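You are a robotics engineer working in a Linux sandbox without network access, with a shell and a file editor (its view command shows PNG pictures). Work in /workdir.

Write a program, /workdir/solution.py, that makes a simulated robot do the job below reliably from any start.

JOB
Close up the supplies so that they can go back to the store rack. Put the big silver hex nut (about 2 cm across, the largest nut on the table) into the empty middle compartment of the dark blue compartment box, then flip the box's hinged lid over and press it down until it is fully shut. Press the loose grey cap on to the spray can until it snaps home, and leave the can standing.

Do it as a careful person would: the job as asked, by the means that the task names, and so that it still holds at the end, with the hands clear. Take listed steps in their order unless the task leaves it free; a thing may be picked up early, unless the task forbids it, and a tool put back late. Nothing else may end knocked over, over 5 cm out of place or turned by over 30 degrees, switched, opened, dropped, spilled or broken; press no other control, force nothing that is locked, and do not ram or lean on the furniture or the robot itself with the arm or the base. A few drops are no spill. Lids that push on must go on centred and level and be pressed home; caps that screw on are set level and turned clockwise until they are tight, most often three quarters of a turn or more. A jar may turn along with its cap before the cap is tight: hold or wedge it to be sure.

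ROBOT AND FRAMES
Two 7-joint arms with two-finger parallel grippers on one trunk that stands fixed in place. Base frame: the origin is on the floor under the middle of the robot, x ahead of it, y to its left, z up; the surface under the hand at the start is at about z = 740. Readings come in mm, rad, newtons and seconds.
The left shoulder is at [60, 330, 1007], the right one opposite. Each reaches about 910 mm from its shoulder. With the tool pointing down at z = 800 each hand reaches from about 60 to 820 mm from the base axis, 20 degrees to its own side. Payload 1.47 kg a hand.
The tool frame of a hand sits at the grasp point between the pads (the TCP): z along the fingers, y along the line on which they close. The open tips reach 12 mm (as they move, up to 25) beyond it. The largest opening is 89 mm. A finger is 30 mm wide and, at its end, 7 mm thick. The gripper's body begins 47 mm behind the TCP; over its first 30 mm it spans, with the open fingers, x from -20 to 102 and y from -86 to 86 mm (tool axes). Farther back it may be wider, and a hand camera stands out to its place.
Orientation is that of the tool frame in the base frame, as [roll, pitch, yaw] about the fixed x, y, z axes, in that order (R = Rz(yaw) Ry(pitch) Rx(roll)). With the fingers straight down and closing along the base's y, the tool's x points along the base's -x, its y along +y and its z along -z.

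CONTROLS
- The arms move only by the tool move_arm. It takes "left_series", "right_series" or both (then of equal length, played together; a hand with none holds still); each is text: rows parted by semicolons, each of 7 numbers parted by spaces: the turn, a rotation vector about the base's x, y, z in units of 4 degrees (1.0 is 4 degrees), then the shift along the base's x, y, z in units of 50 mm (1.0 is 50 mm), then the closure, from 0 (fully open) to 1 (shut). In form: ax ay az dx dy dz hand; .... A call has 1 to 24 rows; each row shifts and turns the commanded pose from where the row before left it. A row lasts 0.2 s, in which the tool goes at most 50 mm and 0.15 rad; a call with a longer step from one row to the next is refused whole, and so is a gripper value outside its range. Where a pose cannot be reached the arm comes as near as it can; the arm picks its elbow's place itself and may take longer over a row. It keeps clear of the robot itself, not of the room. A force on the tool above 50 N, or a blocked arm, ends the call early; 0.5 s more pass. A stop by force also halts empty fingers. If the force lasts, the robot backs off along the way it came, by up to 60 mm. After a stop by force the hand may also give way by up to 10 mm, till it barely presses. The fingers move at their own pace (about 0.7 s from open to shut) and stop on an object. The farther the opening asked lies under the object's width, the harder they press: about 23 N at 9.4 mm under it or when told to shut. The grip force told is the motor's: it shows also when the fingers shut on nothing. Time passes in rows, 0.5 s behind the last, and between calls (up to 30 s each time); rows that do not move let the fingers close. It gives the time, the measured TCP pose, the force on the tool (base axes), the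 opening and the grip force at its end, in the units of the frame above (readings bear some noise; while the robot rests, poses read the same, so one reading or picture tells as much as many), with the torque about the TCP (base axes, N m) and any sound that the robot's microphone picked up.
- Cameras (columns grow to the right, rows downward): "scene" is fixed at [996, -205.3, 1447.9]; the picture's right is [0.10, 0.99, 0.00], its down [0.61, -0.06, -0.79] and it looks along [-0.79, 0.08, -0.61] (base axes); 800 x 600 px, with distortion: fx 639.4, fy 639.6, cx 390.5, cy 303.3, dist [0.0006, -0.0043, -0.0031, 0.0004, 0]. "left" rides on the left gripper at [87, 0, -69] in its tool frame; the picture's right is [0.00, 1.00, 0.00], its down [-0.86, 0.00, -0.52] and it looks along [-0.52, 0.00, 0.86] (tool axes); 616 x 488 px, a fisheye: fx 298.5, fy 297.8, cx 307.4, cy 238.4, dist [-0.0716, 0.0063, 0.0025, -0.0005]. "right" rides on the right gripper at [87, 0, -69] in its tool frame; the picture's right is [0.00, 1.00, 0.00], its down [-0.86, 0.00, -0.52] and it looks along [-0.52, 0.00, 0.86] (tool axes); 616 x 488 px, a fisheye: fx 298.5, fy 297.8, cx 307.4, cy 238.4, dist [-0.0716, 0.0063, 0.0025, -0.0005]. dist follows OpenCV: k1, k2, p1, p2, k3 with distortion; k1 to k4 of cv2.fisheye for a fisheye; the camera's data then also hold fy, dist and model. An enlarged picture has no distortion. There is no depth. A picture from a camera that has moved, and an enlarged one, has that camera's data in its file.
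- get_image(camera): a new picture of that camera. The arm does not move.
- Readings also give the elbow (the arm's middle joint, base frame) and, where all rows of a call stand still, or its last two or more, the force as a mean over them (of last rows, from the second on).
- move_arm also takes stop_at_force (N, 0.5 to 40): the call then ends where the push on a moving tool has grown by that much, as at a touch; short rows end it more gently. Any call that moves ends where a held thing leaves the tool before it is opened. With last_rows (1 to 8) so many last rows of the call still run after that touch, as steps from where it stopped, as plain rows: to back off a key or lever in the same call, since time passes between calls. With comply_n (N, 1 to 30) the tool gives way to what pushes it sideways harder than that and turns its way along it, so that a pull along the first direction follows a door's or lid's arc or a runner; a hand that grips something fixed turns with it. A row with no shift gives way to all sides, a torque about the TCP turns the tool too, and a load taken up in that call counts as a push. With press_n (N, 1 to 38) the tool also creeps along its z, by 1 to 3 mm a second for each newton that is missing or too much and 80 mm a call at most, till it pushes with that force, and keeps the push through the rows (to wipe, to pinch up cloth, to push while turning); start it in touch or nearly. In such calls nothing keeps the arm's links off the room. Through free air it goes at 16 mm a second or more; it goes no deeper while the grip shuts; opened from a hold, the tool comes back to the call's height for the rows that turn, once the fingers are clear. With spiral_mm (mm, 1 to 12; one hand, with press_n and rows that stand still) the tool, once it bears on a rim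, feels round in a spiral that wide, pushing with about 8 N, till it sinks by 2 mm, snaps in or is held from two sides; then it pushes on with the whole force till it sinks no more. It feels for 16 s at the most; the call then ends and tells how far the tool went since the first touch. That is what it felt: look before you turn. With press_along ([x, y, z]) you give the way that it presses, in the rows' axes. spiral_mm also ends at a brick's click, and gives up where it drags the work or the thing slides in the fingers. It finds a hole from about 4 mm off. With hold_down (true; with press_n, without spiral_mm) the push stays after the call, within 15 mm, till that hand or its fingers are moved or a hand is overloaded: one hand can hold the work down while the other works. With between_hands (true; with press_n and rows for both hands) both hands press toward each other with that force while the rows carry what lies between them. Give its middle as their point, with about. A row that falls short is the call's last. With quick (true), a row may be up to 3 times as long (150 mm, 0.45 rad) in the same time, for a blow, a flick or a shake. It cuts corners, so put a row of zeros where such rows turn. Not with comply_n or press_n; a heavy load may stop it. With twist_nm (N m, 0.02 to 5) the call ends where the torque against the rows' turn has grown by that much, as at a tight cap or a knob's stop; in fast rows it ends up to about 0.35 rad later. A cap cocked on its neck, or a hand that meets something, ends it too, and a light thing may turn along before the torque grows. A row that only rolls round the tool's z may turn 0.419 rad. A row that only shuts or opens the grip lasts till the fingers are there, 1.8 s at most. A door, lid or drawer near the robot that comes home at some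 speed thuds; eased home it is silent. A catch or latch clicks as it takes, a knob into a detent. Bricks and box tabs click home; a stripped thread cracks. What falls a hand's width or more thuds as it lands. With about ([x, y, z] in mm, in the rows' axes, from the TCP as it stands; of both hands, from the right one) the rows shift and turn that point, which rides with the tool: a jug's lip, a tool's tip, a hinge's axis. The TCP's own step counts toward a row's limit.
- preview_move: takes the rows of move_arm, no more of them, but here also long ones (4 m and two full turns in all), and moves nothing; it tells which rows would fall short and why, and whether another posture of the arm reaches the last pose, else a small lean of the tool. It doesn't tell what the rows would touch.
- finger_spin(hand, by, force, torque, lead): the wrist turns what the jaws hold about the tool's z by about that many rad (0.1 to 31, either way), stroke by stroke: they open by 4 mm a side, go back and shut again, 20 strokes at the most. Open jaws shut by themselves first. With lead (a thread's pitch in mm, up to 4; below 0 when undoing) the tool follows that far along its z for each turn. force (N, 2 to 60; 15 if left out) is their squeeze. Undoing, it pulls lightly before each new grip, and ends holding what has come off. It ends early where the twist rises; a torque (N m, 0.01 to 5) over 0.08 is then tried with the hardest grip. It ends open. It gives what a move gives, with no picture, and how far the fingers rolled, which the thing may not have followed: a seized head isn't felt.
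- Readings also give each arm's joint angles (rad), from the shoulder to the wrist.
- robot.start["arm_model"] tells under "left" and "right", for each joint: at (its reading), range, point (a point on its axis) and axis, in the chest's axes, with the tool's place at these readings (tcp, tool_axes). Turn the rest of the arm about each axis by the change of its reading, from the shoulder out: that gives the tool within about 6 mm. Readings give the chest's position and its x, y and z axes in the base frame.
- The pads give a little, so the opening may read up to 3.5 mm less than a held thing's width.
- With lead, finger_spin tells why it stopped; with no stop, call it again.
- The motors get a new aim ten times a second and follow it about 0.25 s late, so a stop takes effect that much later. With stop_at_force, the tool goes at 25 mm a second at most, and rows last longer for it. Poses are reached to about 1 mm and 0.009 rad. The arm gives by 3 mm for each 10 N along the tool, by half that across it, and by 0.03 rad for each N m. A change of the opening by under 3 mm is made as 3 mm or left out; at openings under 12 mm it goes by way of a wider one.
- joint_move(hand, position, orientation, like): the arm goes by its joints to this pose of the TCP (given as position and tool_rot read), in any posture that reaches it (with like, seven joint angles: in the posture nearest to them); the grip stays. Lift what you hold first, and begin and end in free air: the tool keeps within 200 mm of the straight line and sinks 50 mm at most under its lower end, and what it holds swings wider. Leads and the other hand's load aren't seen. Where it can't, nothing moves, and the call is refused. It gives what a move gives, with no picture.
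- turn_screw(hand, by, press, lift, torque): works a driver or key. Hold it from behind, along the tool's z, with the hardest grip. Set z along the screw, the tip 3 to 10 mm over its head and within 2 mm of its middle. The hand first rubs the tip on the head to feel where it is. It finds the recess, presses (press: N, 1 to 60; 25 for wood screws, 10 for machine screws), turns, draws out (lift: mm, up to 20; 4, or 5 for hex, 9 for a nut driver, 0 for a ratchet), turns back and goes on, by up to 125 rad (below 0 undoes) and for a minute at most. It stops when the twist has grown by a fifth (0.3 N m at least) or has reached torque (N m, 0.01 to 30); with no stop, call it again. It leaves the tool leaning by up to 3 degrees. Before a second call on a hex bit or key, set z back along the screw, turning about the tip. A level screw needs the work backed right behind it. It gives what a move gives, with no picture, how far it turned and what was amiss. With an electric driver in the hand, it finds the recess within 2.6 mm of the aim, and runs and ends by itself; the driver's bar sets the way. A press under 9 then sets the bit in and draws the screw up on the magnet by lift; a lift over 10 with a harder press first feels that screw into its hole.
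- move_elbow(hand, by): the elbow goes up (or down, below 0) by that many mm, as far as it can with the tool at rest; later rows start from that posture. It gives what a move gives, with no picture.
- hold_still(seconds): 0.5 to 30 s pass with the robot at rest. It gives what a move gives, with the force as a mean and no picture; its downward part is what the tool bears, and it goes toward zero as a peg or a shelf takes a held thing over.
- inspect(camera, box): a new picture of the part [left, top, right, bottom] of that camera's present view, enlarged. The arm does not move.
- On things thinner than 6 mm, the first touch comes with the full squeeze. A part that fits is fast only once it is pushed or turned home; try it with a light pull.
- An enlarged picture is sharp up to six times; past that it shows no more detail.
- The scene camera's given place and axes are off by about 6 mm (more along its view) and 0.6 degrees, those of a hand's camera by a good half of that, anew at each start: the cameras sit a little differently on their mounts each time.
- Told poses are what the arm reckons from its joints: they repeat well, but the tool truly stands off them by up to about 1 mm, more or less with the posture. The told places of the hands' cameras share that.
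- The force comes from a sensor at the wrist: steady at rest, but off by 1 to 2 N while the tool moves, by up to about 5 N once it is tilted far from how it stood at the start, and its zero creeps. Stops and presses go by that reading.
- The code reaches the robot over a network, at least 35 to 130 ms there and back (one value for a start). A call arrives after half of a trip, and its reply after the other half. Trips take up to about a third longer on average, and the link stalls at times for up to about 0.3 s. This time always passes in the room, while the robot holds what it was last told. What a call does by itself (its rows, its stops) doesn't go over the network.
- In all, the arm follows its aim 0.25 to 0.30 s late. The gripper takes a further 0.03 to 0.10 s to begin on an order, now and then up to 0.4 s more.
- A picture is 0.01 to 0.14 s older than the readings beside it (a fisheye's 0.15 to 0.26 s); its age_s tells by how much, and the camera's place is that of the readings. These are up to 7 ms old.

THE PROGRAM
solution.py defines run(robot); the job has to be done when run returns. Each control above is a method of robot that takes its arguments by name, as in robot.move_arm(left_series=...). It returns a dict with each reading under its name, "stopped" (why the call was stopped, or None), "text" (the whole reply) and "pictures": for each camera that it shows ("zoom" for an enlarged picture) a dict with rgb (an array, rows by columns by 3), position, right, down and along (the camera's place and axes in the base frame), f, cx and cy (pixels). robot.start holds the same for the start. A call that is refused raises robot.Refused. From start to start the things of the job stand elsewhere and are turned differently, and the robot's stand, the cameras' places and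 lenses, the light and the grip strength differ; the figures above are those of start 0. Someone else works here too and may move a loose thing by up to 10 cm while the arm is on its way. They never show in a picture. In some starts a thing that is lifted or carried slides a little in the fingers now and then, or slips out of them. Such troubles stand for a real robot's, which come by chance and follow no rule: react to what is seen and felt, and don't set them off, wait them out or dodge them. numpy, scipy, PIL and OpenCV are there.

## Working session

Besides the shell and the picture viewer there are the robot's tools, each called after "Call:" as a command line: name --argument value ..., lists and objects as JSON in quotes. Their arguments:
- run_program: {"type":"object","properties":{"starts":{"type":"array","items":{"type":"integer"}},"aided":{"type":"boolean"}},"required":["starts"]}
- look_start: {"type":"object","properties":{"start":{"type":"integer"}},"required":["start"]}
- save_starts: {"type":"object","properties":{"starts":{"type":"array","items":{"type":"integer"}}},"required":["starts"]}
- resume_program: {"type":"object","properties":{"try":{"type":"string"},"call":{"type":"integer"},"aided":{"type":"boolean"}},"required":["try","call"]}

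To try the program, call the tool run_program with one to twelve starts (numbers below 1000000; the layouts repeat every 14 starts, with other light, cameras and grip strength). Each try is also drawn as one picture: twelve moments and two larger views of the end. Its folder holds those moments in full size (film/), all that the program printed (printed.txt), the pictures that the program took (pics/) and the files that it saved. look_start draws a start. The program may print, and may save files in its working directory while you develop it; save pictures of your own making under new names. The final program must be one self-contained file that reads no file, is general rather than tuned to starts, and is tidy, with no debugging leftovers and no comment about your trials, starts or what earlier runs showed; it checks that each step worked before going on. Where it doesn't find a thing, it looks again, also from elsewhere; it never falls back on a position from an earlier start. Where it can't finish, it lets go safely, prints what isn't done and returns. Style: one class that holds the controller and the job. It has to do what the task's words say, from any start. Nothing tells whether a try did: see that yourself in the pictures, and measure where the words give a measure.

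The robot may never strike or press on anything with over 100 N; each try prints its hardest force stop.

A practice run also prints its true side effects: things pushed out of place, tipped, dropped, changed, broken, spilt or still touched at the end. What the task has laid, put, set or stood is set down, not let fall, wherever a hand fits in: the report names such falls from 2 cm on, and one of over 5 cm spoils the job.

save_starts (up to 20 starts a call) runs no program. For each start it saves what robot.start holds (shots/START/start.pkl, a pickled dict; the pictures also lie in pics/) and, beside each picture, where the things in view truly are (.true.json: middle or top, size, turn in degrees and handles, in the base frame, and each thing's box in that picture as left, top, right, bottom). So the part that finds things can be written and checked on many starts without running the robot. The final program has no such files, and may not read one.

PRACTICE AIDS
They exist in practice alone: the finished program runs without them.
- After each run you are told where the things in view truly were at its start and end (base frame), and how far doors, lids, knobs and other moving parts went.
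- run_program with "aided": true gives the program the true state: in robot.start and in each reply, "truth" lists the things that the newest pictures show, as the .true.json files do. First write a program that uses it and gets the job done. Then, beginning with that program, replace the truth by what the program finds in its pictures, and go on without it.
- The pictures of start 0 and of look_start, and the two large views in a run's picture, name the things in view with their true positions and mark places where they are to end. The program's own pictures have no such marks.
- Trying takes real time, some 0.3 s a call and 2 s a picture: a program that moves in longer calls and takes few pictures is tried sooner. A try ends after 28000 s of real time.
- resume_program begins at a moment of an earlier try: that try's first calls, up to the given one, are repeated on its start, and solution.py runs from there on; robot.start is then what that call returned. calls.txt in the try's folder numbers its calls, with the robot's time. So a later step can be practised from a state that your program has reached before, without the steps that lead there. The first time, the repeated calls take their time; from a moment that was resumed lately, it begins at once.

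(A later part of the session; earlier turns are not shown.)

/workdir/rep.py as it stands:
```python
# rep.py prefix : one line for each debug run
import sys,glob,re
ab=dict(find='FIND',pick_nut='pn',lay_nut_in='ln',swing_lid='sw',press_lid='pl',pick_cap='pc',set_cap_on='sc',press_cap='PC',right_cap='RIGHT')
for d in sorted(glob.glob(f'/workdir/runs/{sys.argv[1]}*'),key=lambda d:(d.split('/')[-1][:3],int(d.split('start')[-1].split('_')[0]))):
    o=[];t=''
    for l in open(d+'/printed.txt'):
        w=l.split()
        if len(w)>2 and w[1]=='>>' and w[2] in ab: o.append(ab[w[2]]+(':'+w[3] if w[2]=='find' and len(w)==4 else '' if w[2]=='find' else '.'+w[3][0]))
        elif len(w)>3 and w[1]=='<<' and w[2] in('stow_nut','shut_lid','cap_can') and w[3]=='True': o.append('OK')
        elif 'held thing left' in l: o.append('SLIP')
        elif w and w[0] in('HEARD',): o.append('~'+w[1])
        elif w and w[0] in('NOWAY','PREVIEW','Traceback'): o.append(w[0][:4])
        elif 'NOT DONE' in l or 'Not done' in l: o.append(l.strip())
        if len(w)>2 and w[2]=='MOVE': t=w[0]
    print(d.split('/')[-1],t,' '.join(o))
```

Call:
run_program --starts '[1,3,5,6,8,9,10,11,13,14]' --aided true

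```text
start 1: the program ran to its end; ended at 188 s after 156 calls; force stops 0; side effects: none; picture: runs/013_start1/film.png
truly, at the start (base frame, mm): nut middle [491.0, -86.0, 744.0], turned -124.0 degrees; parts organiser top [307.0, -351.0, 743.0], turned -60.0 degrees; organiser lid middle [264.0, -376.0, 818.0], turned to 90.8 degrees (shut 0.0, open 92.0); spray can middle [313.0, 182.0, 829.0], turned -50.0 degrees; terminal block middle [305.0, -285.0, 750.0], turned -25.0 degrees; terminal block middle [319.0, -300.0, 748.0], turned -81.0 degrees; terminal block middle [276.0, -297.0, 750.0], turned -47.0 degrees; terminal block middle [271.0, -323.0, 750.0], turned -57.0 degrees; terminal block middle [249.0, -315.0, 750.0], turned -76.0 degrees; parts organiser middle [307.0, -351.0, 753.0], turned -60.0 degrees; terminal block middle [356.0, -371.0, 750.0], turned -42.0 degrees; terminal block middle [327.0, -390.0, 750.0], turned -79.0 degrees; terminal block middle [358.0, -393.0, 748.0], turned -64.0 degrees; terminal block middle [300.0, -404.0, 750.0], turned -56.0 degrees; terminal block middle [326.0, -412.0, 750.0], turned -70.0 degrees
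truly, at the end (base frame, mm): parts organiser top [308.0, -351.0, 743.0], turned -60.0 degrees; organiser lid middle [308.0, -351.0, 768.0], turned to -0.0 degrees (shut 0.0, open 92.0); spray can middle [313.0, 182.0, 829.0], turned -50.0 degrees; lid middle [313.0, 182.0, 913.0], turned -89.0 degrees; parts organiser middle [308.0, -351.0, 753.0], turned -60.0 degrees; rotary tool switch middle [555.0, 552.0, 786.0], slid to 0.0 (shut 0.0, open 8.0); sanding drum middle [562.0, 453.0, 761.0], turned to 0.0 degrees (shut 0.0, open 360.0); wire offcut middle [537.0, -469.0, 741.0], turned -8.0 degrees; rotary tool middle [555.0, 548.0, 761.0], turned -86.0 degrees; marker pen middle [550.0, 345.0, 749.0], turned -20.0 degrees; plastic offcut middle [538.0, -329.0, 746.0], turned 151.0 degrees; sensor mount plate middle [575.0, -410.0, 746.0], turned -96.0 degrees
truly, parts that move: organiser lid turns from 0 (shut) to 92 (open) degrees: 90.8 at the start, -0 to 90.8 on the way, -0 at the end; sanding drum turns from 0 (shut) to 360 (open) degrees: 0 at the start, 0 to 0 on the way, 0 at the end; glue gun trigger slides from 0 (shut) to 8 (open) mm: -0 at the start, -0 to -0 on the way, -0 at the end; glue gun switch slides from 0 (shut) to 8 (open) mm: 0 at the start, 0 to 0 on the way, 0 at the end; rotary tool switch slides from 0 (shut) to 8 (open) mm: 0 at the start, 0 to 0 on the way, 0 at the end; tape lock slides from 0 (shut) to 6 (open) mm: 0 at the start, 0 to 0 on the way, 0 at the end

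start 3: the program ran to its end; ended at 160 s after 125 calls; force stops 0; side effects: none; picture: runs/013_start3/film.png
truly, at the start (base frame, mm): nut middle [484.0, 161.0, 744.0], turned 17.0 degrees; parts organiser top [438.0, -467.0, 743.0], turned -130.0 degrees; organiser lid middle [399.0, -435.0, 818.0], turned to 91.8 degrees (shut 0.0, open 92.0); spray can middle [501.0, -30.0, 829.0], turned -65.0 degrees; terminal block middle [455.0, -435.0, 748.0], turned -131.0 degrees; parts organiser middle [438.0, -467.0, 753.0], turned -130.0 degrees; terminal block middle [476.0, -425.0, 750.0], turned -120.0 degrees; terminal block middle [457.0, -405.0, 748.0], turned -159.0 degrees; terminal block middle [481.0, -444.0, 750.0], turned -132.0 degrees; terminal block middle [411.0, -500.0, 750.0], turned -151.0 degrees; terminal block middle [387.0, -502.0, 750.0], turned -143.0 degrees; terminal block middle [413.0, -518.0, 750.0], turned -137.0 degrees; terminal block middle [434.0, -521.0, 750.0], turned -120.0 degrees; terminal block middle [504.0, -443.0, 750.0], turned -105.0 degrees; plastic offcut middle [538.0, -379.0, 746.0], turned 151.0 degrees; sensor mount plate middle [575.0, -460.0, 746.0], turned -96.0 degrees
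truly, at the end (base frame, mm): parts organiser top [439.0, -467.0, 743.0], turned -130.0 degrees; organiser lid middle [440.0, -468.0, 768.0], turned to -0.0 degrees (shut 0.0, open 92.0); spray can middle [501.0, -31.0, 829.0], turned -65.0 degrees; parts organiser middle [439.0, -467.0, 753.0], turned -130.0 degrees; rotary tool middle [555.0, 498.0, 761.0], turned -86.0 degrees; sanding drum middle [562.0, 403.0, 761.0], turned to 0.0 degrees (shut 0.0, open 360.0); plastic offcut middle [538.0, -379.0, 746.0], turned 151.0 degrees; sensor mount plate middle [575.0, -460.0, 746.0], turned -96.0 degrees
truly, parts that move: organiser lid turns from 0 (shut) to 92 (open) degrees: 91.8 at the start, -0 to 91.8 on the way, -0 at the end; rotary tool switch slides from 0 (shut) to 8 (open) mm: 0 at the start, 0 to 0 on the way, 0 at the end; sanding drum turns from 0 (shut) to 360 (open) degrees: 0 at the start, 0 to 0 on the way, 0 at the end; tape lock slides from 0 (shut) to 6 (open) mm: 0 at the start, 0 to 0 on the way, 0 at the end; glue gun switch slides from 0 (shut) to 8 (open) mm: 0 at the start, 0 to 0 on the way, 0 at the end; glue gun trigger slides from 0 (shut) to 8 (open) mm: -0 at the start, -0 to -0 on the way, -0 at the end

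start 5: the program ran to its end; ended at 156 s after 124 calls; force stops 0; side effects: none; picture: runs/013_start5/film.png
truly, at the start (base frame, mm): nut middle [370.0, -179.0, 744.0], turned 124.0 degrees; parts organiser top [430.0, -91.0, 743.0], turned -164.0 degrees; organiser lid middle [416.0, -43.0, 818.0], turned to 91.8 degrees (shut 0.0, open 92.0); spray can middle [555.0, 115.0, 829.0], turned 126.0 degrees; lid middle [480.0, 230.0, 766.0], turned -90.0 degrees; terminal block middle [381.0, -119.0, 750.0], turned -171.0 degrees; terminal block middle [397.0, -133.0, 750.0], turned -154.0 degrees; terminal block middle [389.0, -103.0, 750.0], turned 174.0 degrees; terminal block middle [368.0, -91.0, 750.0], turned -177.0 degrees; terminal block middle [375.0, -71.0, 750.0], turned -173.0 degrees; parts organiser middle [430.0, -91.0, 753.0], turned -164.0 degrees; marker pen middle [600.0, 295.0, 749.0], turned -20.0 degrees; terminal block middle [478.0, -97.0, 750.0], turned -167.0 degrees; terminal block middle [463.0, -74.0, 748.0], turned -165.0 degrees; terminal block middle [485.0, -78.0, 750.0], turned -155.0 degrees; terminal block middle [498.0, -109.0, 750.0], turned -140.0 degrees
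truly, at the end (base frame, mm): parts organiser top [431.0, -91.0, 743.0], turned -164.0 degrees; organiser lid middle [431.0, -91.0, 768.0], turned to -0.0 degrees (shut 0.0, open 92.0); spray can middle [555.0, 115.0, 829.0], turned 126.0 degrees; rotary tool switch middle [605.0, 502.0, 786.0], slid to 0.0 (shut 0.0, open 8.0)
truly, parts that move: organiser lid turns from 0 (shut) to 92 (open) degrees: 91.8 at the start, -0 to 91.8 on the way, -0 at the end; glue gun switch slides from 0 (shut) to 8 (open) mm: 0 at the start, 0 to 0 on the way, 0 at the end; sanding drum turns from 0 (shut) to 360 (open) degrees: 0 at the start, 0 to 0 on the way, 0 at the end; rotary tool switch slides from 0 (shut) to 8 (open) mm: 0 at the start, 0 to 0 on the way, 0 at the end; tape lock slides from 0 (shut) to 6 (open) mm: 0 at the start, 0 to 0 on the way, 0 at the end; tape hook slides from 0 (shut) to 58 (open) mm: -0 at the start, -0 to -0 on the way, -0 at the end

start 6: the program ran to its end; ended at 276 s after 281 calls; force stops 0; side effects: connector was pushed out of place; connector was pushed out of place; connector was pushed out of place; picture: runs/013_start6/film.png
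truly, at the start (base frame, mm): nut middle [328.0, 115.0, 744.0], turned -151.0 degrees; parts organiser top [450.0, -273.0, 743.0], turned -89.0 degrees; organiser lid middle [400.0, -274.0, 818.0], turned to 91.8 degrees (shut 0.0, open 92.0); spray can middle [500.0, 35.0, 829.0], turned 167.0 degrees; terminal block middle [417.0, -322.0, 750.0], turned -98.0 degrees; terminal block middle [435.0, -333.0, 750.0], turned -101.0 degrees; terminal block middle [451.0, -316.0, 750.0], turned -110.0 degrees; terminal block middle [442.0, -237.0, 748.0], turned -90.0 degrees; parts organiser middle [450.0, -273.0, 753.0], turned -89.0 degrees; terminal block middle [423.0, -214.0, 748.0], turned -118.0 degrees; terminal block middle [465.0, -327.0, 750.0], turned -96.0 degrees; terminal block middle [451.0, -216.0, 750.0], turned -79.0 degrees; terminal block middle [467.0, -228.0, 750.0], turned -91.0 degrees; terminal block middle [482.0, -316.0, 750.0], turned -79.0 degrees; terminal block middle [484.0, -212.0, 750.0], turned -64.0 degrees; lid middle [480.0, 230.0, 766.0], turned -90.0 degrees
truly, at the end (base frame, mm): nut middle [434.0, -233.0, 748.0], turned 124.0 degrees; parts organiser top [451.0, -267.0, 743.0], turned -85.0 degrees; organiser lid middle [401.0, -271.0, 818.0], turned to 92.0 degrees (shut 0.0, open 92.0); spray can middle [500.0, 35.0, 829.0], turned 167.0 degrees; terminal block middle [434.0, -205.0, 750.0], turned -16.0 degrees; terminal block middle [447.0, -226.0, 748.0], turned -72.0 degrees; terminal block middle [416.0, -211.0, 750.0], turned -96.0 degrees; terminal block middle [420.0, -199.0, 750.0], turned -17.0 degrees; terminal block middle [405.0, -201.0, 748.0], turned -85.0 degrees; parts organiser middle [451.0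, -267.0, 753.0], turned -85.0 degrees; terminal block middle [435.0, -308.0, 750.0], turned -41.0 degrees; terminal block middle [422.0, -308.0, 750.0], turned -85.0 degrees; terminal block middle [414.0, -315.0, 750.0], turned -85.0 degrees; terminal block middle [431.0, -325.0, 750.0], turned -94.0 degrees; terminal block middle [419.0, -331.0, 750.0], turned -124.0 degrees; glue gun switch middle [652.0, -235.0, 773.0], slid to 0.0 (shut 0.0, open 8.0)
truly, parts that move: organiser lid turns from 0 (shut) to 92 (open) degrees: 91.8 at the start, 91.7 to 92 on the way, 92 at the end; rotary tool switch slides from 0 (shut) to 8 (open) mm: 0 at the start, 0 to 0 on the way, 0 at the end; sanding drum turns from 0 (shut) to 360 (open) degrees: 0 at the start, 0 to 0 on the way, 0 at the end; glue gun switch slides from 0 (shut) to 8 (open) mm: 0 at the start, 0 to 0 on the way, 0 at the end

start 8: the program ran to its end; ended at 154 s after 122 calls; force stops 0; side effects: none; picture: runs/013_start8/film.png
truly, at the start (base frame, mm): nut middle [492.0, -67.0, 744.0], turned -79.0 degrees; parts organiser top [303.0, -441.0, 743.0], turned -85.0 degrees; organiser lid middle [253.0, -445.0, 818.0], turned to 91.8 degrees (shut 0.0, open 92.0); spray can middle [335.0, -109.0, 829.0], turned -145.0 degrees; terminal block middle [321.0, -494.0, 750.0], turned -92.0 degrees; terminal block middle [338.0, -482.0, 750.0], turned -75.0 degrees; terminal block middle [307.0, -484.0, 750.0], turned -106.0 degrees; terminal block middle [291.0, -502.0, 750.0], turned -98.0 degrees; terminal block middle [273.0, -492.0, 750.0], turned -94.0 degrees; parts organiser middle [303.0, -441.0, 753.0], turned -85.0 degrees; terminal block middle [318.0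, -395.0, 750.0], turned -87.0 degrees; terminal block middle [293.0, -406.0, 748.0], turned -86.0 degrees; terminal block middle [300.0, -384.0, 750.0], turned -75.0 degrees; terminal block middle [333.0, -378.0, 750.0], turned -61.0 degrees; terminal block middle [272.0, -383.0, 748.0], turned -115.0 degrees; lid middle [430.0, 180.0, 766.0], turned -90.0 degrees
truly, at the end (base frame, mm): parts organiser top [303.0, -441.0, 743.0], turned -85.0 degrees; organiser lid middle [304.0, -441.0, 768.0], turned to -0.0 degrees (shut 0.0, open 92.0); spray can middle [335.0, -109.0, 829.0], turned -145.0 degrees; parts organiser middle [303.0, -441.0, 753.0], turned -85.0 degrees; lid middle [335.0, -109.0, 914.0], turned -121.0 degrees; rotary tool switch middle [555.0, 452.0, 786.0], slid to 0.0 (shut 0.0, open 8.0); rotary tool middle [555.0, 448.0, 761.0], turned -86.0 degrees; plastic offcut middle [538.0, -429.0, 746.0], turned 151.0 degrees; sanding drum middle [562.0, 353.0, 761.0], turned to 0.0 degrees (shut 0.0, open 360.0); wire offcut middle [537.0, -569.0, 741.0], turned -8.0 degrees
truly, parts that move: organiser lid turns from 0 (shut) to 92 (open) degrees: 91.8 at the start, -0 to 91.8 on the way, -0 at the end; rotary tool switch slides from 0 (shut) to 8 (open) mm: 0 at the start, 0 to 0 on the way, 0 at the end; sanding drum turns from 0 (shut) to 360 (open) degrees: 0 at the start, 0 to 0 on the way, 0 at the end; tape hook slides from 0 (shut) to 58 (open) mm: -0 at the start, -0 to -0 on the way, -0 at the end; glue gun switch slides from 0 (shut) to 8 (open) mm: 0 at the start, 0 to 0 on the way, 0 at the end; glue gun trigger slides from 0 (shut) to 8 (open) mm: -0 at the start, -0 to -0 on the way, -0 at the end; tape lock slides from 0 (shut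) to 6 (open) mm: 0 at the start, 0 to 0 on the way, 0 at the end

start 9: the program ran to its end; ended at 151 s after 123 calls; force stops 0; side effects: none; picture: runs/013_start9/film.png
truly, at the start (base frame, mm): nut middle [393.0, -277.0, 744.0], turned 164.0 degrees; parts organiser top [358.0, -206.0, 743.0], turned -168.0 degrees; organiser lid middle [348.0, -157.0, 818.0], turned to 91.8 degrees (shut 0.0, open 92.0); spray can middle [457.0, 43.0, 829.0], turned -124.0 degrees; terminal block middle [425.0, -228.0, 750.0], turned -143.0 degrees; terminal block middle [322.0, -246.0, 750.0], turned -158.0 degrees; terminal block middle [406.0, -215.0, 750.0], turned -170.0 degrees; terminal block middle [308.0, -231.0, 750.0], turned -175.0 degrees; terminal block middle [414.0, -196.0, 750.0], turned -158.0 degrees; parts organiser middle [358.0, -206.0, 753.0], turned -168.0 degrees; terminal block middle [316.0, -215.0, 750.0], turned 171.0 degrees; terminal block middle [392.0, -191.0, 748.0], turned -169.0 degrees; lid middle [430.0, 180.0, 766.0], turned -90.0 degrees; terminal block middle [296.0, -202.0, 750.0], turned 179.0 degrees; terminal block middle [411.0, -168.0, 748.0], turned 163.0 degrees; terminal block middle [304.0, -183.0, 750.0], turned -177.0 degrees
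truly, at the end (base frame, mm): parts organiser top [359.0, -206.0, 743.0], turned -168.0 degrees; organiser lid middle [359.0, -206.0, 768.0], turned to -0.0 degrees (shut 0.0, open 92.0); spray can middle [457.0, 43.0, 829.0], turned -124.0 degrees; rotary tool switch middle [555.0, 452.0, 786.0], slid to 0.0 (shut 0.0, open 8.0); rotary tool middle [555.0, 448.0, 761.0], turned -86.0 degrees; parts organiser middle [359.0, -206.0, 753.0], turned -168.0 degrees; plastic offcut middle [538.0, -429.0, 746.0], turned 151.0 degrees; wire offcut middle [532.0, 360.0, 741.0], turned -36.0 degrees; sanding drum middle [562.0, 353.0, 761.0], turned to 0.0 degrees (shut 0.0, open 360.0); wire offcut middle [537.0, -569.0, 741.0], turned -8.0 degrees
truly, parts that move: organiser lid turns from 0 (shut) to 92 (open) degrees: 91.8 at the start, -0 to 91.8 on the way, -0 at the end; rotary tool switch slides from 0 (shut) to 8 (open) mm: 0 at the start, 0 to 0 on the way, 0 at the end; glue gun trigger slides from 0 (shut) to 8 (open) mm: -0 at the start, -0 to -0 on the way, -0 at the end; glue gun switch slides from 0 (shut) to 8 (open) mm: 0 at the start, 0 to 0 on the way, 0 at the end; sanding drum turns from 0 (shut) to 360 (open) degrees: 0 at the start, 0 to 0 on the way, 0 at the end; tape lock slides from 0 (shut) to 6 (open) mm: 0 at the start, 0 to 0 on the way, 0 at the end

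start 10: the program ran to its end; ended at 171 s after 140 calls; force stops 0; side effects: none; picture: runs/013_start10/film.png
truly, at the start (base frame, mm): nut middle [334.0, -104.0, 744.0], turned 153.0 degrees; parts organiser top [352.0, -215.0, 743.0], turned 49.0 degrees; organiser lid middle [390.0, -248.0, 818.0], turned to 91.8 degrees (shut 0.0, open 92.0); spray can middle [330.0, 8.0, 829.0], turned 139.0 degrees; plastic offcut middle [488.0, -379.0, 746.0], turned 151.0 degrees; terminal block middle [332.0, -277.0, 748.0], turned 19.0 degrees; lid middle [380.0, 230.0, 766.0], turned -90.0 degrees; glue gun switch middle [552.0, -235.0, 773.0], slid to 0.0 (shut 0.0, open 8.0); terminal block middle [334.0, -247.0, 748.0], turned 48.0 degrees; terminal block middle [313.0, -257.0, 750.0], turned 59.0 degrees; terminal block middle [409.0, -202.0, 750.0], turned 40.0 degrees; parts organiser middle [352.0, -215.0, 753.0], turned 49.0 degrees; terminal block middle [308.0, -237.0, 750.0], turned 47.0 degrees; terminal block middle [404.0, -181.0, 750.0], turned 36.0 degrees; terminal block middle [380.0, -183.0, 750.0], turned 28.0 degrees; terminal block middle [285.0, -237.0, 750.0], turned 73.0 degrees
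truly, at the end (base frame, mm): parts organiser top [353.0, -215.0, 743.0], turned 49.0 degrees; organiser lid middle [353.0, -214.0, 768.0], turned to -0.0 degrees (shut 0.0, open 92.0); spray can middle [329.0, 8.0, 829.0], turned 140.0 degrees; sanding drum middle [512.0, 403.0, 761.0], turned to 0.0 degrees (shut 0.0, open 360.0); rotary tool middle [505.0, 498.0, 761.0], turned -86.0 degrees; plastic offcut middle [488.0, -379.0, 746.0], turned 151.0 degrees; wire offcut middle [487.0, -519.0, 741.0], turned -8.0 degrees; sensor mount plate middle [525.0, -460.0, 746.0], turned -96.0 degrees; parts organiser middle [353.0, -215.0, 753.0], turned 49.0 degrees; marker pen middle [500.0, 295.0, 749.0], turned -20.0 degrees; wire offcut middle [512.0, -550.0, 741.0], turned -32.0 degrees; plastic offcut middle [545.0, 336.0, 746.0], turned 84.0 degrees
truly, parts that move: organiser lid turns from 0 (shut) to 92 (open) degrees: 91.8 at the start, -0 to 91.8 on the way, -0 at the end; glue gun switch slides from 0 (shut) to 8 (open) mm: 0 at the start, 0 to 0 on the way, 0 at the end; rotary tool switch slides from 0 (shut) to 8 (open) mm: 0 at the start, 0 to 0 on the way, 0 at the end; sanding drum turns from 0 (shut) to 360 (open) degrees: 0 at the start, 0 to 0 on the way, 0 at the end; tape lock slides from 0 (shut) to 6 (open) mm: 0 at the start, 0 to 0 on the way, 0 at the end

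start 11: the program ran to its end; ended at 315 s after 278 calls; force stops 0; side effects: none; picture: runs/013_start11/film.png
truly, at the start (base frame, mm): nut middle [317.0, 106.0, 744.0], turned -140.0 degrees; parts organiser top [390.0, -457.0, 743.0], turned 56.0 degrees; organiser lid middle [431.0, -486.0, 818.0], turned to 91.8 degrees (shut 0.0, open 92.0); spray can middle [430.0, 122.0, 829.0], turned -177.0 degrees; lid middle [480.0, 230.0, 766.0], turned -90.0 degrees; terminal block middle [445.0, -437.0, 750.0], turned 47.0 degrees; terminal block middle [438.0, -417.0, 750.0], turned 43.0 degrees; terminal block middle [414.0, -422.0, 750.0], turned 34.0 degrees; terminal block middle [409.0, -404.0, 750.0], turned 49.0 degrees; terminal block middle [389.0, -403.0, 750.0], turned 66.0 degrees; parts organiser middle [390.0, -457.0, 753.0], turned 56.0 degrees; terminal block middle [376.0, -491.0, 748.0], turned 54.0 degrees; terminal block middle [349.0, -484.0, 750.0], turned 53.0 degrees; terminal block middle [356.0, -503.0, 750.0], turned 65.0 degrees; terminal block middle [377.0, -521.0, 748.0], turned 26.0 degrees; terminal block middle [326.0, -487.0, 750.0], turned 80.0 degrees
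truly, at the end (base frame, mm): parts organiser top [393.0, -459.0, 743.0], turned 55.0 degrees; organiser lid middle [392.0, -458.0, 768.0], turned to -0.0 degrees (shut 0.0, open 92.0); spray can middle [430.0, 122.0, 829.0], turned -177.0 degrees; parts organiser middle [393.0, -459.0, 753.0], turned 55.0 degrees; lid middle [430.0, 122.0, 913.0], turned -150.0 degrees; rotary tool switch middle [605.0, 502.0, 786.0], slid to 0.0 (shut 0.0, open 8.0)
truly, parts that move: organiser lid turns from 0 (shut) to 92 (open) degrees: 91.8 at the start, -0 to 91.8 on the way, -0 at the end; rotary tool switch slides from 0 (shut) to 8 (open) mm: 0 at the start, 0 to 0 on the way, 0 at the end; sanding drum turns from 0 (shut) to 360 (open) degrees: 0 at the start, 0 to 0 on the way, 0 at the end; tape lock slides from 0 (shut) to 6 (open) mm: 0 at the start, 0 to 0 on the way, 0 at the end; main switch slides from 0 (shut) to 10 (open) mm: 0 at the start, 0 to 0 on the way, 0 at the end; glue gun switch slides from 0 (shut) to 8 (open) mm: 0 at the start, 0 to 0 on the way, 0 at the end

start 13: the program ran to its end; ended at 158 s after 126 calls; force stops 0; side effects: none; picture: runs/013_start13/film.png
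truly, at the start (base frame, mm): nut middle [330.0, -6.0, 744.0], turned -2.0 degrees; parts organiser top [354.0, -341.0, 743.0], turned 171.0 degrees; organiser lid middle [362.0, -291.0, 818.0], turned to 91.8 degrees (shut 0.0, open 92.0); spray can middle [230.0, 148.0, 829.0], turned -169.0 degrees; terminal block middle [312.0, -300.0, 750.0], turned 162.0 degrees; terminal block middle [312.0, -334.0, 750.0], turned 149.0 degrees; terminal block middle [298.0, -315.0, 750.0], turned 158.0 degrees; terminal block middle [298.0, -346.0, 750.0], turned 164.0 degrees; parts organiser middle [354.0, -341.0, 753.0], turned 171.0 degrees; terminal block middle [306.0, -365.0, 750.0], turned -179.0 degrees; terminal block middle [391.0, -340.0, 748.0], turned 170.0 degrees; terminal block middle [395.0, -367.0, 750.0], turned 168.0 degrees; terminal block middle [410.0, -352.0, 750.0], turned -180.0 degrees; terminal block middle [417.0, -325.0, 748.0], turned 141.0 degrees; terminal block middle [408.0, -386.0, 750.0], turned -165.0 degrees; hook-and-loop roll middle [574.0, -140.0, 747.0], turned -90.0 degrees
truly, at the end (base frame, mm): parts organiser top [355.0, -341.0, 743.0], turned 171.0 degrees; organiser lid middle [355.0, -342.0, 768.0], turned to -0.0 degrees (shut 0.0, open 92.0); spray can middle [229.0, 148.0, 829.0], turned -169.0 degrees; lid middle [229.0, 148.0, 913.0], turned -90.0 degrees; parts organiser middle [355.0, -341.0, 753.0], turned 171.0 degrees; rotary tool switch middle [505.0, 502.0, 786.0], slid to 0.0 (shut 0.0, open 8.0); sanding drum middle [512.0, 403.0, 761.0], turned to 0.0 degrees (shut 0.0, open 360.0); rotary tool middle [505.0, 498.0, 761.0], turned -86.0 degrees; wire offcut middle [482.0, 410.0, 741.0], turned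 -36.0 degrees; plastic offcut middle [488.0, -379.0, 746.0], turned 151.0 degrees; wire offcut middle [487.0, -519.0, 741.0], turned -8.0 degrees; sensor mount plate middle [525.0, -460.0, 746.0], turned -96.0 degrees; marker pen middle [500.0, 295.0, 749.0], turned -20.0 degrees; wire offcut middle [512.0, -550.0, 741.0], turned -32.0 degrees; plastic offcut middle [545.0, 336.0, 746.0], turned 84.0 degrees; wire offcut middle [484.0, -633.0, 741.0], turned 78.0 degrees
truly, parts that move: organiser lid turns from 0 (shut) to 92 (open) degrees: 91.8 at the start, -0 to 91.8 on the way, -0 at the end; rotary tool switch slides from 0 (shut) to 8 (open) mm: 0 at the start, 0 to 0 on the way, 0 at the end; sanding drum turns from 0 (shut) to 360 (open) degrees: 0 at the start, 0 to 0 on the way, 0 at the end; glue gun switch slides from 0 (shut) to 8 (open) mm: 0 at the start, 0 to 0 on the way, 0 at the end; glue gun trigger slides from 0 (shut) to 8 (open) mm: -0 at the start, -0 to -0 on the way, -0 at the end

start 14: the program ran to its end; ended at 182 s after 149 calls; force stops 0; side effects: none; picture: runs/013_start14/film.png
truly, at the start (base frame, mm): nut middle [437.0, 23.0, 744.0], turned 77.0 degrees; parts organiser top [305.0, -382.0, 743.0], turned -131.0 degrees; organiser lid middle [267.0, -349.0, 818.0], turned to 91.8 degrees (shut 0.0, open 92.0); spray can middle [272.0, -27.0, 829.0], turned 90.0 degrees; hook-and-loop roll middle [574.0, -140.0, 747.0], turned -90.0 degrees; glue gun switch middle [552.0, -235.0, 773.0], slid to 0.0 (shut 0.0, open 8.0); terminal block middle [300.0, -435.0, 750.0], turned -121.0 degrees; glue gun trigger middle [568.0, -218.0, 755.0], slid to -0.0 (shut 0.0, open 8.0); terminal block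 middle [279.0, -432.0, 750.0], turned -138.0 degrees; terminal block middle [277.0, -414.0, 750.0], turned -152.0 degrees; cordless glue gun middle [564.0, -219.0, 754.0], turned -129.0 degrees; terminal block middle [253.0, -416.0, 750.0], turned -144.0 degrees; lid middle [380.0, 230.0, 766.0], turned -90.0 degrees; parts organiser middle [305.0, -382.0, 753.0], turned -131.0 degrees; terminal block middle [349.0, -360.0, 750.0], turned -133.0 degrees; machine screw middle [641.0, 10.0, 744.0], turned 20.0 degrees
truly, at the end (base frame, mm): parts organiser top [305.0, -382.0, 743.0], turned -131.0 degrees; organiser lid middle [306.0, -382.0, 768.0], turned to -0.0 degrees (shut 0.0, open 92.0); spray can middle [272.0, -27.0, 829.0], turned 90.0 degrees; parts organiser middle [305.0, -382.0, 753.0], turned -131.0 degrees; rotary tool switch middle [505.0, 502.0, 786.0], slid to 0.0 (shut 0.0, open 8.0); sanding drum middle [512.0, 403.0, 761.0], turned to 0.0 degrees (shut 0.0, open 360.0); rotary tool middle [505.0, 498.0, 761.0], turned -86.0 degrees; plastic offcut middle [488.0, -379.0, 746.0], turned 151.0 degrees; sensor mount plate middle [525.0, -460.0, 746.0], turned -96.0 degrees; marker pen middle [500.0, 295.0, 749.0], turned -20.0 degrees; plastic offcut middle [545.0, 336.0, 746.0], turned 84.0 degrees
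truly, parts that move: organiser lid turns from 0 (shut) to 92 (open) degrees: 91.8 at the start, -0 to 91.8 on the way, -0 at the end; glue gun switch slides from 0 (shut) to 8 (open) mm: 0 at the start, 0 to 0 on the way, 0 at the end; glue gun trigger slides from 0 (shut) to 8 (open) mm: -0 at the start, -0 to -0 on the way, -0 at the end; rotary tool switch slides from 0 (shut) to 8 (open) mm: 0 at the start, 0 to 0 on the way, 0 at the end; sanding drum turns from 0 (shut) to 360 (open) degrees: 0 at the start, 0 to 0 on the way, 0 at the end
```

```bash
cd /workdir; python3 rep.py 013
```

```text
013_start1 188.2 FIND pn.r ln.r ~thud SLIP FIND:nut pn.r ln.r OK sw.r pl.r ~thud OK pc.l sc.l PC.l ~snap OK
013_start3 160.1 FIND pn.r ln.r OK sw.r pl.r OK pc.l sc.l PC.l ~snap OK
013_start5 155.7 FIND pn.r ln.r OK sw.r pl.r ~thud OK pc.l sc.l PC.l ~snap OK
013_start6 275.9 FIND pn.r ln.r ~thud SLIP FIND:nut pn.r ln.r ~thud SLIP FIND:nut pn.r pn.r pn.r ln.r FIND:box pn.l pn.l pn.l NOT DONE box it did not work in 8 tries PREV PREV PREV PREV PREV PREV PREV PREV PREV PREV PREV PREV PREV PREV PREV PREV PREV PREV PREV PREV PREV PREV PREV PREV NOWA PREV PREV PREV PREV PREV PREV PREV PREV PREV PREV PREV PREV PREV PREV PREV PREV PREV PREV PREV PREV PREV PREV PREV PREV NOWA NOWA NOT DONE cap there is no way for the hand
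013_start8 154.4 FIND pn.r ln.r OK sw.r pl.r ~thud OK pc.l sc.l ~snap PC.l OK
013_start9 150.7 FIND pn.r ln.r OK sw.r pl.r ~thud OK pc.l sc.l PC.l ~snap OK
013_start10 171.2 FIND pn.r ln.r ln.r OK sw.r pl.r OK pc.l sc.l PC.l ~snap OK
013_start11 314.6 FIND pn.r FIND:nut pn.r ln.r OK sw.r pl.r ~thud OK pc.l pc.l pc.l sc.l FIND:can FIND:can FIND:can pc.r sc.r PREV PREV PREV PREV PREV PREV PREV PREV PREV PREV PREV PREV PREV PREV PREV PREV PREV PREV PREV PREV PREV PREV PREV PREV NOWA pc.l sc.l FIND:can PC.l ~snap OK
013_start13 157.6 FIND pn.r ln.r OK sw.r pl.r ~thud OK pc.l sc.l PC.l ~snap OK
013_start14 181.6 FIND pn.r FIND:nut pn.r ln.r OK sw.r pl.r ~thud OK pc.l sc.l PC.l ~snap OK
```

```bash
cd /workdir && wc -l src/*.py && cat src/a_head.py src/b_motion.py
```

```text
   67 src/a_head.py
  143 src/b_motion.py
   79 src/c_shapes.py
  212 src/d_vision.py
  167 src/e_find.py
  112 src/f_plan.py
  275 src/g_job.py
 1055 total
"""Close up the supplies: nut into the box, lid shut, cap on to the spray can.

Lengths are in mm, angles in rad, and places in the base frame unless noted.
Things are found by fitting the outlines of their known shapes to the pictures.
"""
import heapq
import itertools
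import re

import cv2
import numpy as np
from scipy import ndimage
from scipy.optimize import least_squares
from scipy.spatial.transform import Rotation

TABLE = 740.0
AREA = (120, 700, -680, 560)          # part of the table that is searched: x0, x1, y0, y1
UP = np.array([0.0, 0.0, 1.0])
HANDS = ("left", "right")
CAMERAS = ("scene",) + HANDS
SIDE = {"left": 1, "right": -1}
OPEN = 89.0
LENS = np.array([87.0, 0.0, -69.0])   # a hand's camera in its tool frame

BOX_LENGTH, BOX_WIDTH, BOX_HEIGHT, BOX_FLOOR = 160.0, 98.0, 26.0, 4.0
DIVIDER, HINGE_HEIGHT, LID_REACH = 26.0, 27.5, 104.0
LID_UPRIGHT = np.radians(91.5)
NUT_FLATS, NUT_HEIGHT, NUT_BORE = 17.0, 8.4, 4.27
CAP_RADIUS, CAP_HEIGHT = 33.0, 51.0
NUT_GAP = 28.0                        # opening with which the fingers go down round the nut
CAP_HOLD = 16.0                       # from the TCP down to the middle of the held cap
CAN_RADIUS, CAN_HEIGHT, CAN_SEAT = 33.0, 179.0, 147.0

ENOUGH = {"box": 0.55, "nut": 0.58, "can": 0.45, "cap": 0.55}   # agreement at which a thing counts as seen

TRIES = 8

# Places of the left hand, mirrored for the right: x, y, z and the wrist's twist.
PARKED = (300, 440, 1100)
VIEWPOINTS = ((330, 170, 1120, -2.5), (480, 170, 1100, -2.5), (330, 420, 1120, -2.4),
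              (420, 200, 1100, 0.3), (330, 330, 1100, 1.6))


class CloseUpSupplies:
    """The controller and the job. A step that cannot be done raises RuntimeError."""

    def __init__(self, robot):
        self.robot = robot
        self.state = robot.start
        self.shapes = {"box": self.box_shape, "nut": self.nut_shape,
                       "can": self.can_shape, "cap": self.cap_shape}
        self.known = {}
        self.held_cap = self.cap_shape([0, 0, CAP_HOLD, 0, 0])[0]
        self.sounds = []
        self.laid = set()         # things that were set down where they belong
        self.shunned = []         # stances that were out of reach or blocked
        self.taken_at = {}        # for each hand, the stance of its last grasp
        self.settled = True
        self.table_tint = {}
        self.mount = {hand: np.zeros(6) for hand in HANDS}
        self.opening = {hand: OPEN for hand in HANDS}
        self.shoulder = {hand: np.add(self.state["chest position"], arm["point"][0])
                         for hand, arm in robot.start["arm_model"].items()}
        self.aim = {hand: self.measured(hand) for hand in HANDS}
        self.first_view = {camera: self.develop(raw, camera)
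                           for camera, raw in robot.start["pictures"].items()}

    # ------------------------------------------------------------------ motion
    # A stance of a hand is x, y, z of the TCP, the heading of the tool's x (not
    # wrapped, so that it tells the wrist's twist) and a lean from straight down
    # (a rotation vector's x and y).

    @staticmethod
    def wrap(angle, period=2 * np.pi):
        return (angle + period / 2) % period - period / 2

    def pose(self, hand):
        axes = Rotation.from_euler("xyz", self.state[hand + "_tool_rot"]).as_matrix()
        return np.array(self.state[hand + "_position"], float), axes

    def gap(self, hand):
        return self.state[hand + "_finger_gap"]

    def holds(self, hand, name):
        low, high = {"nut": (5, 22), "cap": (45, 72)}[name]
        return self.opening[hand] == 0 and low < self.gap(hand) < high and self.state[hand + "_finger_force"] > 5

    def axes_of(self, stance):
        lean = Rotation.from_rotvec([stance[4], stance[5], 0]).as_matrix()
        return lean @ self.turn(stance[3]) * [1, -1, -1]

    def measured(self, hand):
        place, axes = self.pose(hand)
        wrist_axis = self.robot.start["arm_model"][hand]["axis"][6]
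        about = self.bearing(hand, place) + self.state[hand + "_joint angles"][6] * np.sign(wrist_axis[2])
        lean = Rotation.align_vectors([axes[:, 2]], [-UP])[0]
        x = lean.inv().apply(axes[:, 0])
        heading = about + self.wrap(np.arctan2(x[1], x[0]) - about)
        return np.r_[place, heading, lean.as_rotvec()[:2]]

    def bearing(self, hand, place):
        return np.arctan2(place[1] - self.shoulder[hand][1], place[0] - self.shoulder[hand][0])

    def twist(self, hand, stance):
        return stance[3] - self.bearing(hand, stance)

    def span(self, hand, place):
        return np.linalg.norm(place[:2] - self.shoulder[hand][:2])

    def stance(self, hand, point, heading, lean=(0, 0), offset=(0, 0, 0)):
        """The stance, within the wrist's range, that puts a tool-frame offset at a point."""
        bearing = self.bearing(hand, point)
        stance = np.r_[point, bearing + self.wrap(heading - bearing), lean]
        stance[:3] -= self.axes_of(stance) @ offset
        return stance

    @staticmethod
    def raised(stance, by):
        return stance + [0, 0, by, 0, 0, 0]

    def rows(self, hand, path, step, turn_step=0.14):
        rows, last = [], self.aim[hand]
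        for target in path:
            d = target - last
            count = max(1, np.linalg.norm(d[:3]) / step, np.linalg.norm(d[3:]) / turn_step)
            for stance in np.linspace(last, target, int(np.ceil(count)) + 1)[1:]:
                turn = Rotation.from_matrix(self.axes_of(stance) @ self.axes_of(last).T)
                row = [*turn.as_rotvec(degrees=True) / 4, *(stance - last)[:3] / 50,
                       1 - self.opening[hand] / OPEN]
                rows.append(" ".join(f"{value:.5f}" for value in row))
                last = stance
        return rows

    def note(self, reply):
        self.state = reply
        self.sounds += re.findall(r"snap|pop", str(reply.get("heard", "")))

    def settle(self):
        """Pictures lag behind the readings, so let the arms come to rest for them."""
        if not self.settled:
            self.note(self.robot.hold_still(seconds=0.5))
            self.settled = True

    def play(self, hand, path, step=40, **options):
        """Move through some stances. Returns why the move was stopped, or None."""
        rows = self.rows(hand, path, step)
        for first in range(0, len(rows), 24):
            self.note(self.robot.move_arm(**{hand + "_series": ";".join(rows[first:first + 24])}, **options))
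            self.settled = False
            if self.state["stopped"]:
                break
        reached = self.measured(hand)
        on_target = not self.state["stopped"] and self.near(reached, path[-1], 1.3)
        self.aim[hand] = path[-1] if on_target else reached
        return self.state["stopped"]

    @staticmethod
    def near(a, b, tolerance):
        return np.linalg.norm(a[:3] - b[:3]) < tolerance and np.linalg.norm(a[3:] - b[3:]) < tolerance / 100

    def go(self, hand, *path, **options):
        """Move through free air. Returns whether the last stance was reached."""
        if self.play(hand, path, **options):
            return False
        if not self.near(self.aim[hand], path[-1], 1.3) and self.near(self.aim[hand], path[-1], 25):
            self.play(hand, path[-1:], **options)
        return self.near(self.aim[hand], path[-1], 4)

    def creep(self, hand, *path):
        """Like go, but slowly, and ending at a touch."""
        return self.go(hand, *path, step=5, stop_at_force=5)

    def grip(self, hand, opening):
        self.opening[hand] = opening
        self.play(hand, [self.aim[hand]])

    def touch_down(self, hand, lowest, step=3.5):
        """Sink until something is met, at most to a height. Returns whether it was met."""
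        target = self.raised(self.aim[hand], lowest - self.aim[hand][2])
        return bool(self.play(hand, [target], step, stop_at_force=3))

    def press(self, hand, force):
        self.play(hand, [self.aim[hand]] * 6, press_n=force)

    def route(self, hand, target):
        """Up and across to above a stance, over the things near the way."""
        start = self.aim[hand]
        way = np.linspace(start[:2], target[:2], 30)
        tops = [top for name, top, radius in (("box", 135, 260), ("can", 200, 200))
                if name not in self.known or np.linalg.norm(way - self.known[name][:2], axis=1).min() < radius]
        height = TABLE + max(tops + [70]) + (65 if self.holds(hand, "cap") else 45)
        return [self.raised(stance, max(height - stance[2], 0)) for stance in (start, target)]

    def travel(self, hand, target):
        """Go to a stance: briskly over the things, feeling the way down between them."""
        route = self.route(hand, target)
        return self.go(hand, *route) and (route[-1][2] == target[2] or self.creep(hand, target))

    def reachable(self, hand, path):
        rows = self.rows(hand, self.route(hand, path[0]) + path, step=250, turn_step=0.8)
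        return "short" not in self.robot.preview_move(**{hand + "_series": ";".join(rows[:24])})["text"]

    def stand_by(self, hands, place):
        """Take hands to their own sides, first the one that is in the other's way."""
        for hand in sorted(hands, key=lambda h: self.aim[h][1] * SIDE[h]):
            point = np.array(place[:3]) * [1, SIDE[hand], 1]
            twist = np.clip(self.twist(hand, self.aim[hand]), -2, 2) if place is PARKED else place[3] * SIDE[hand]
            target = self.stance(hand, point, self.bearing(hand, point) + twist)
            if not self.near(self.aim[hand], target, 10):
                self.travel(hand, target)
```

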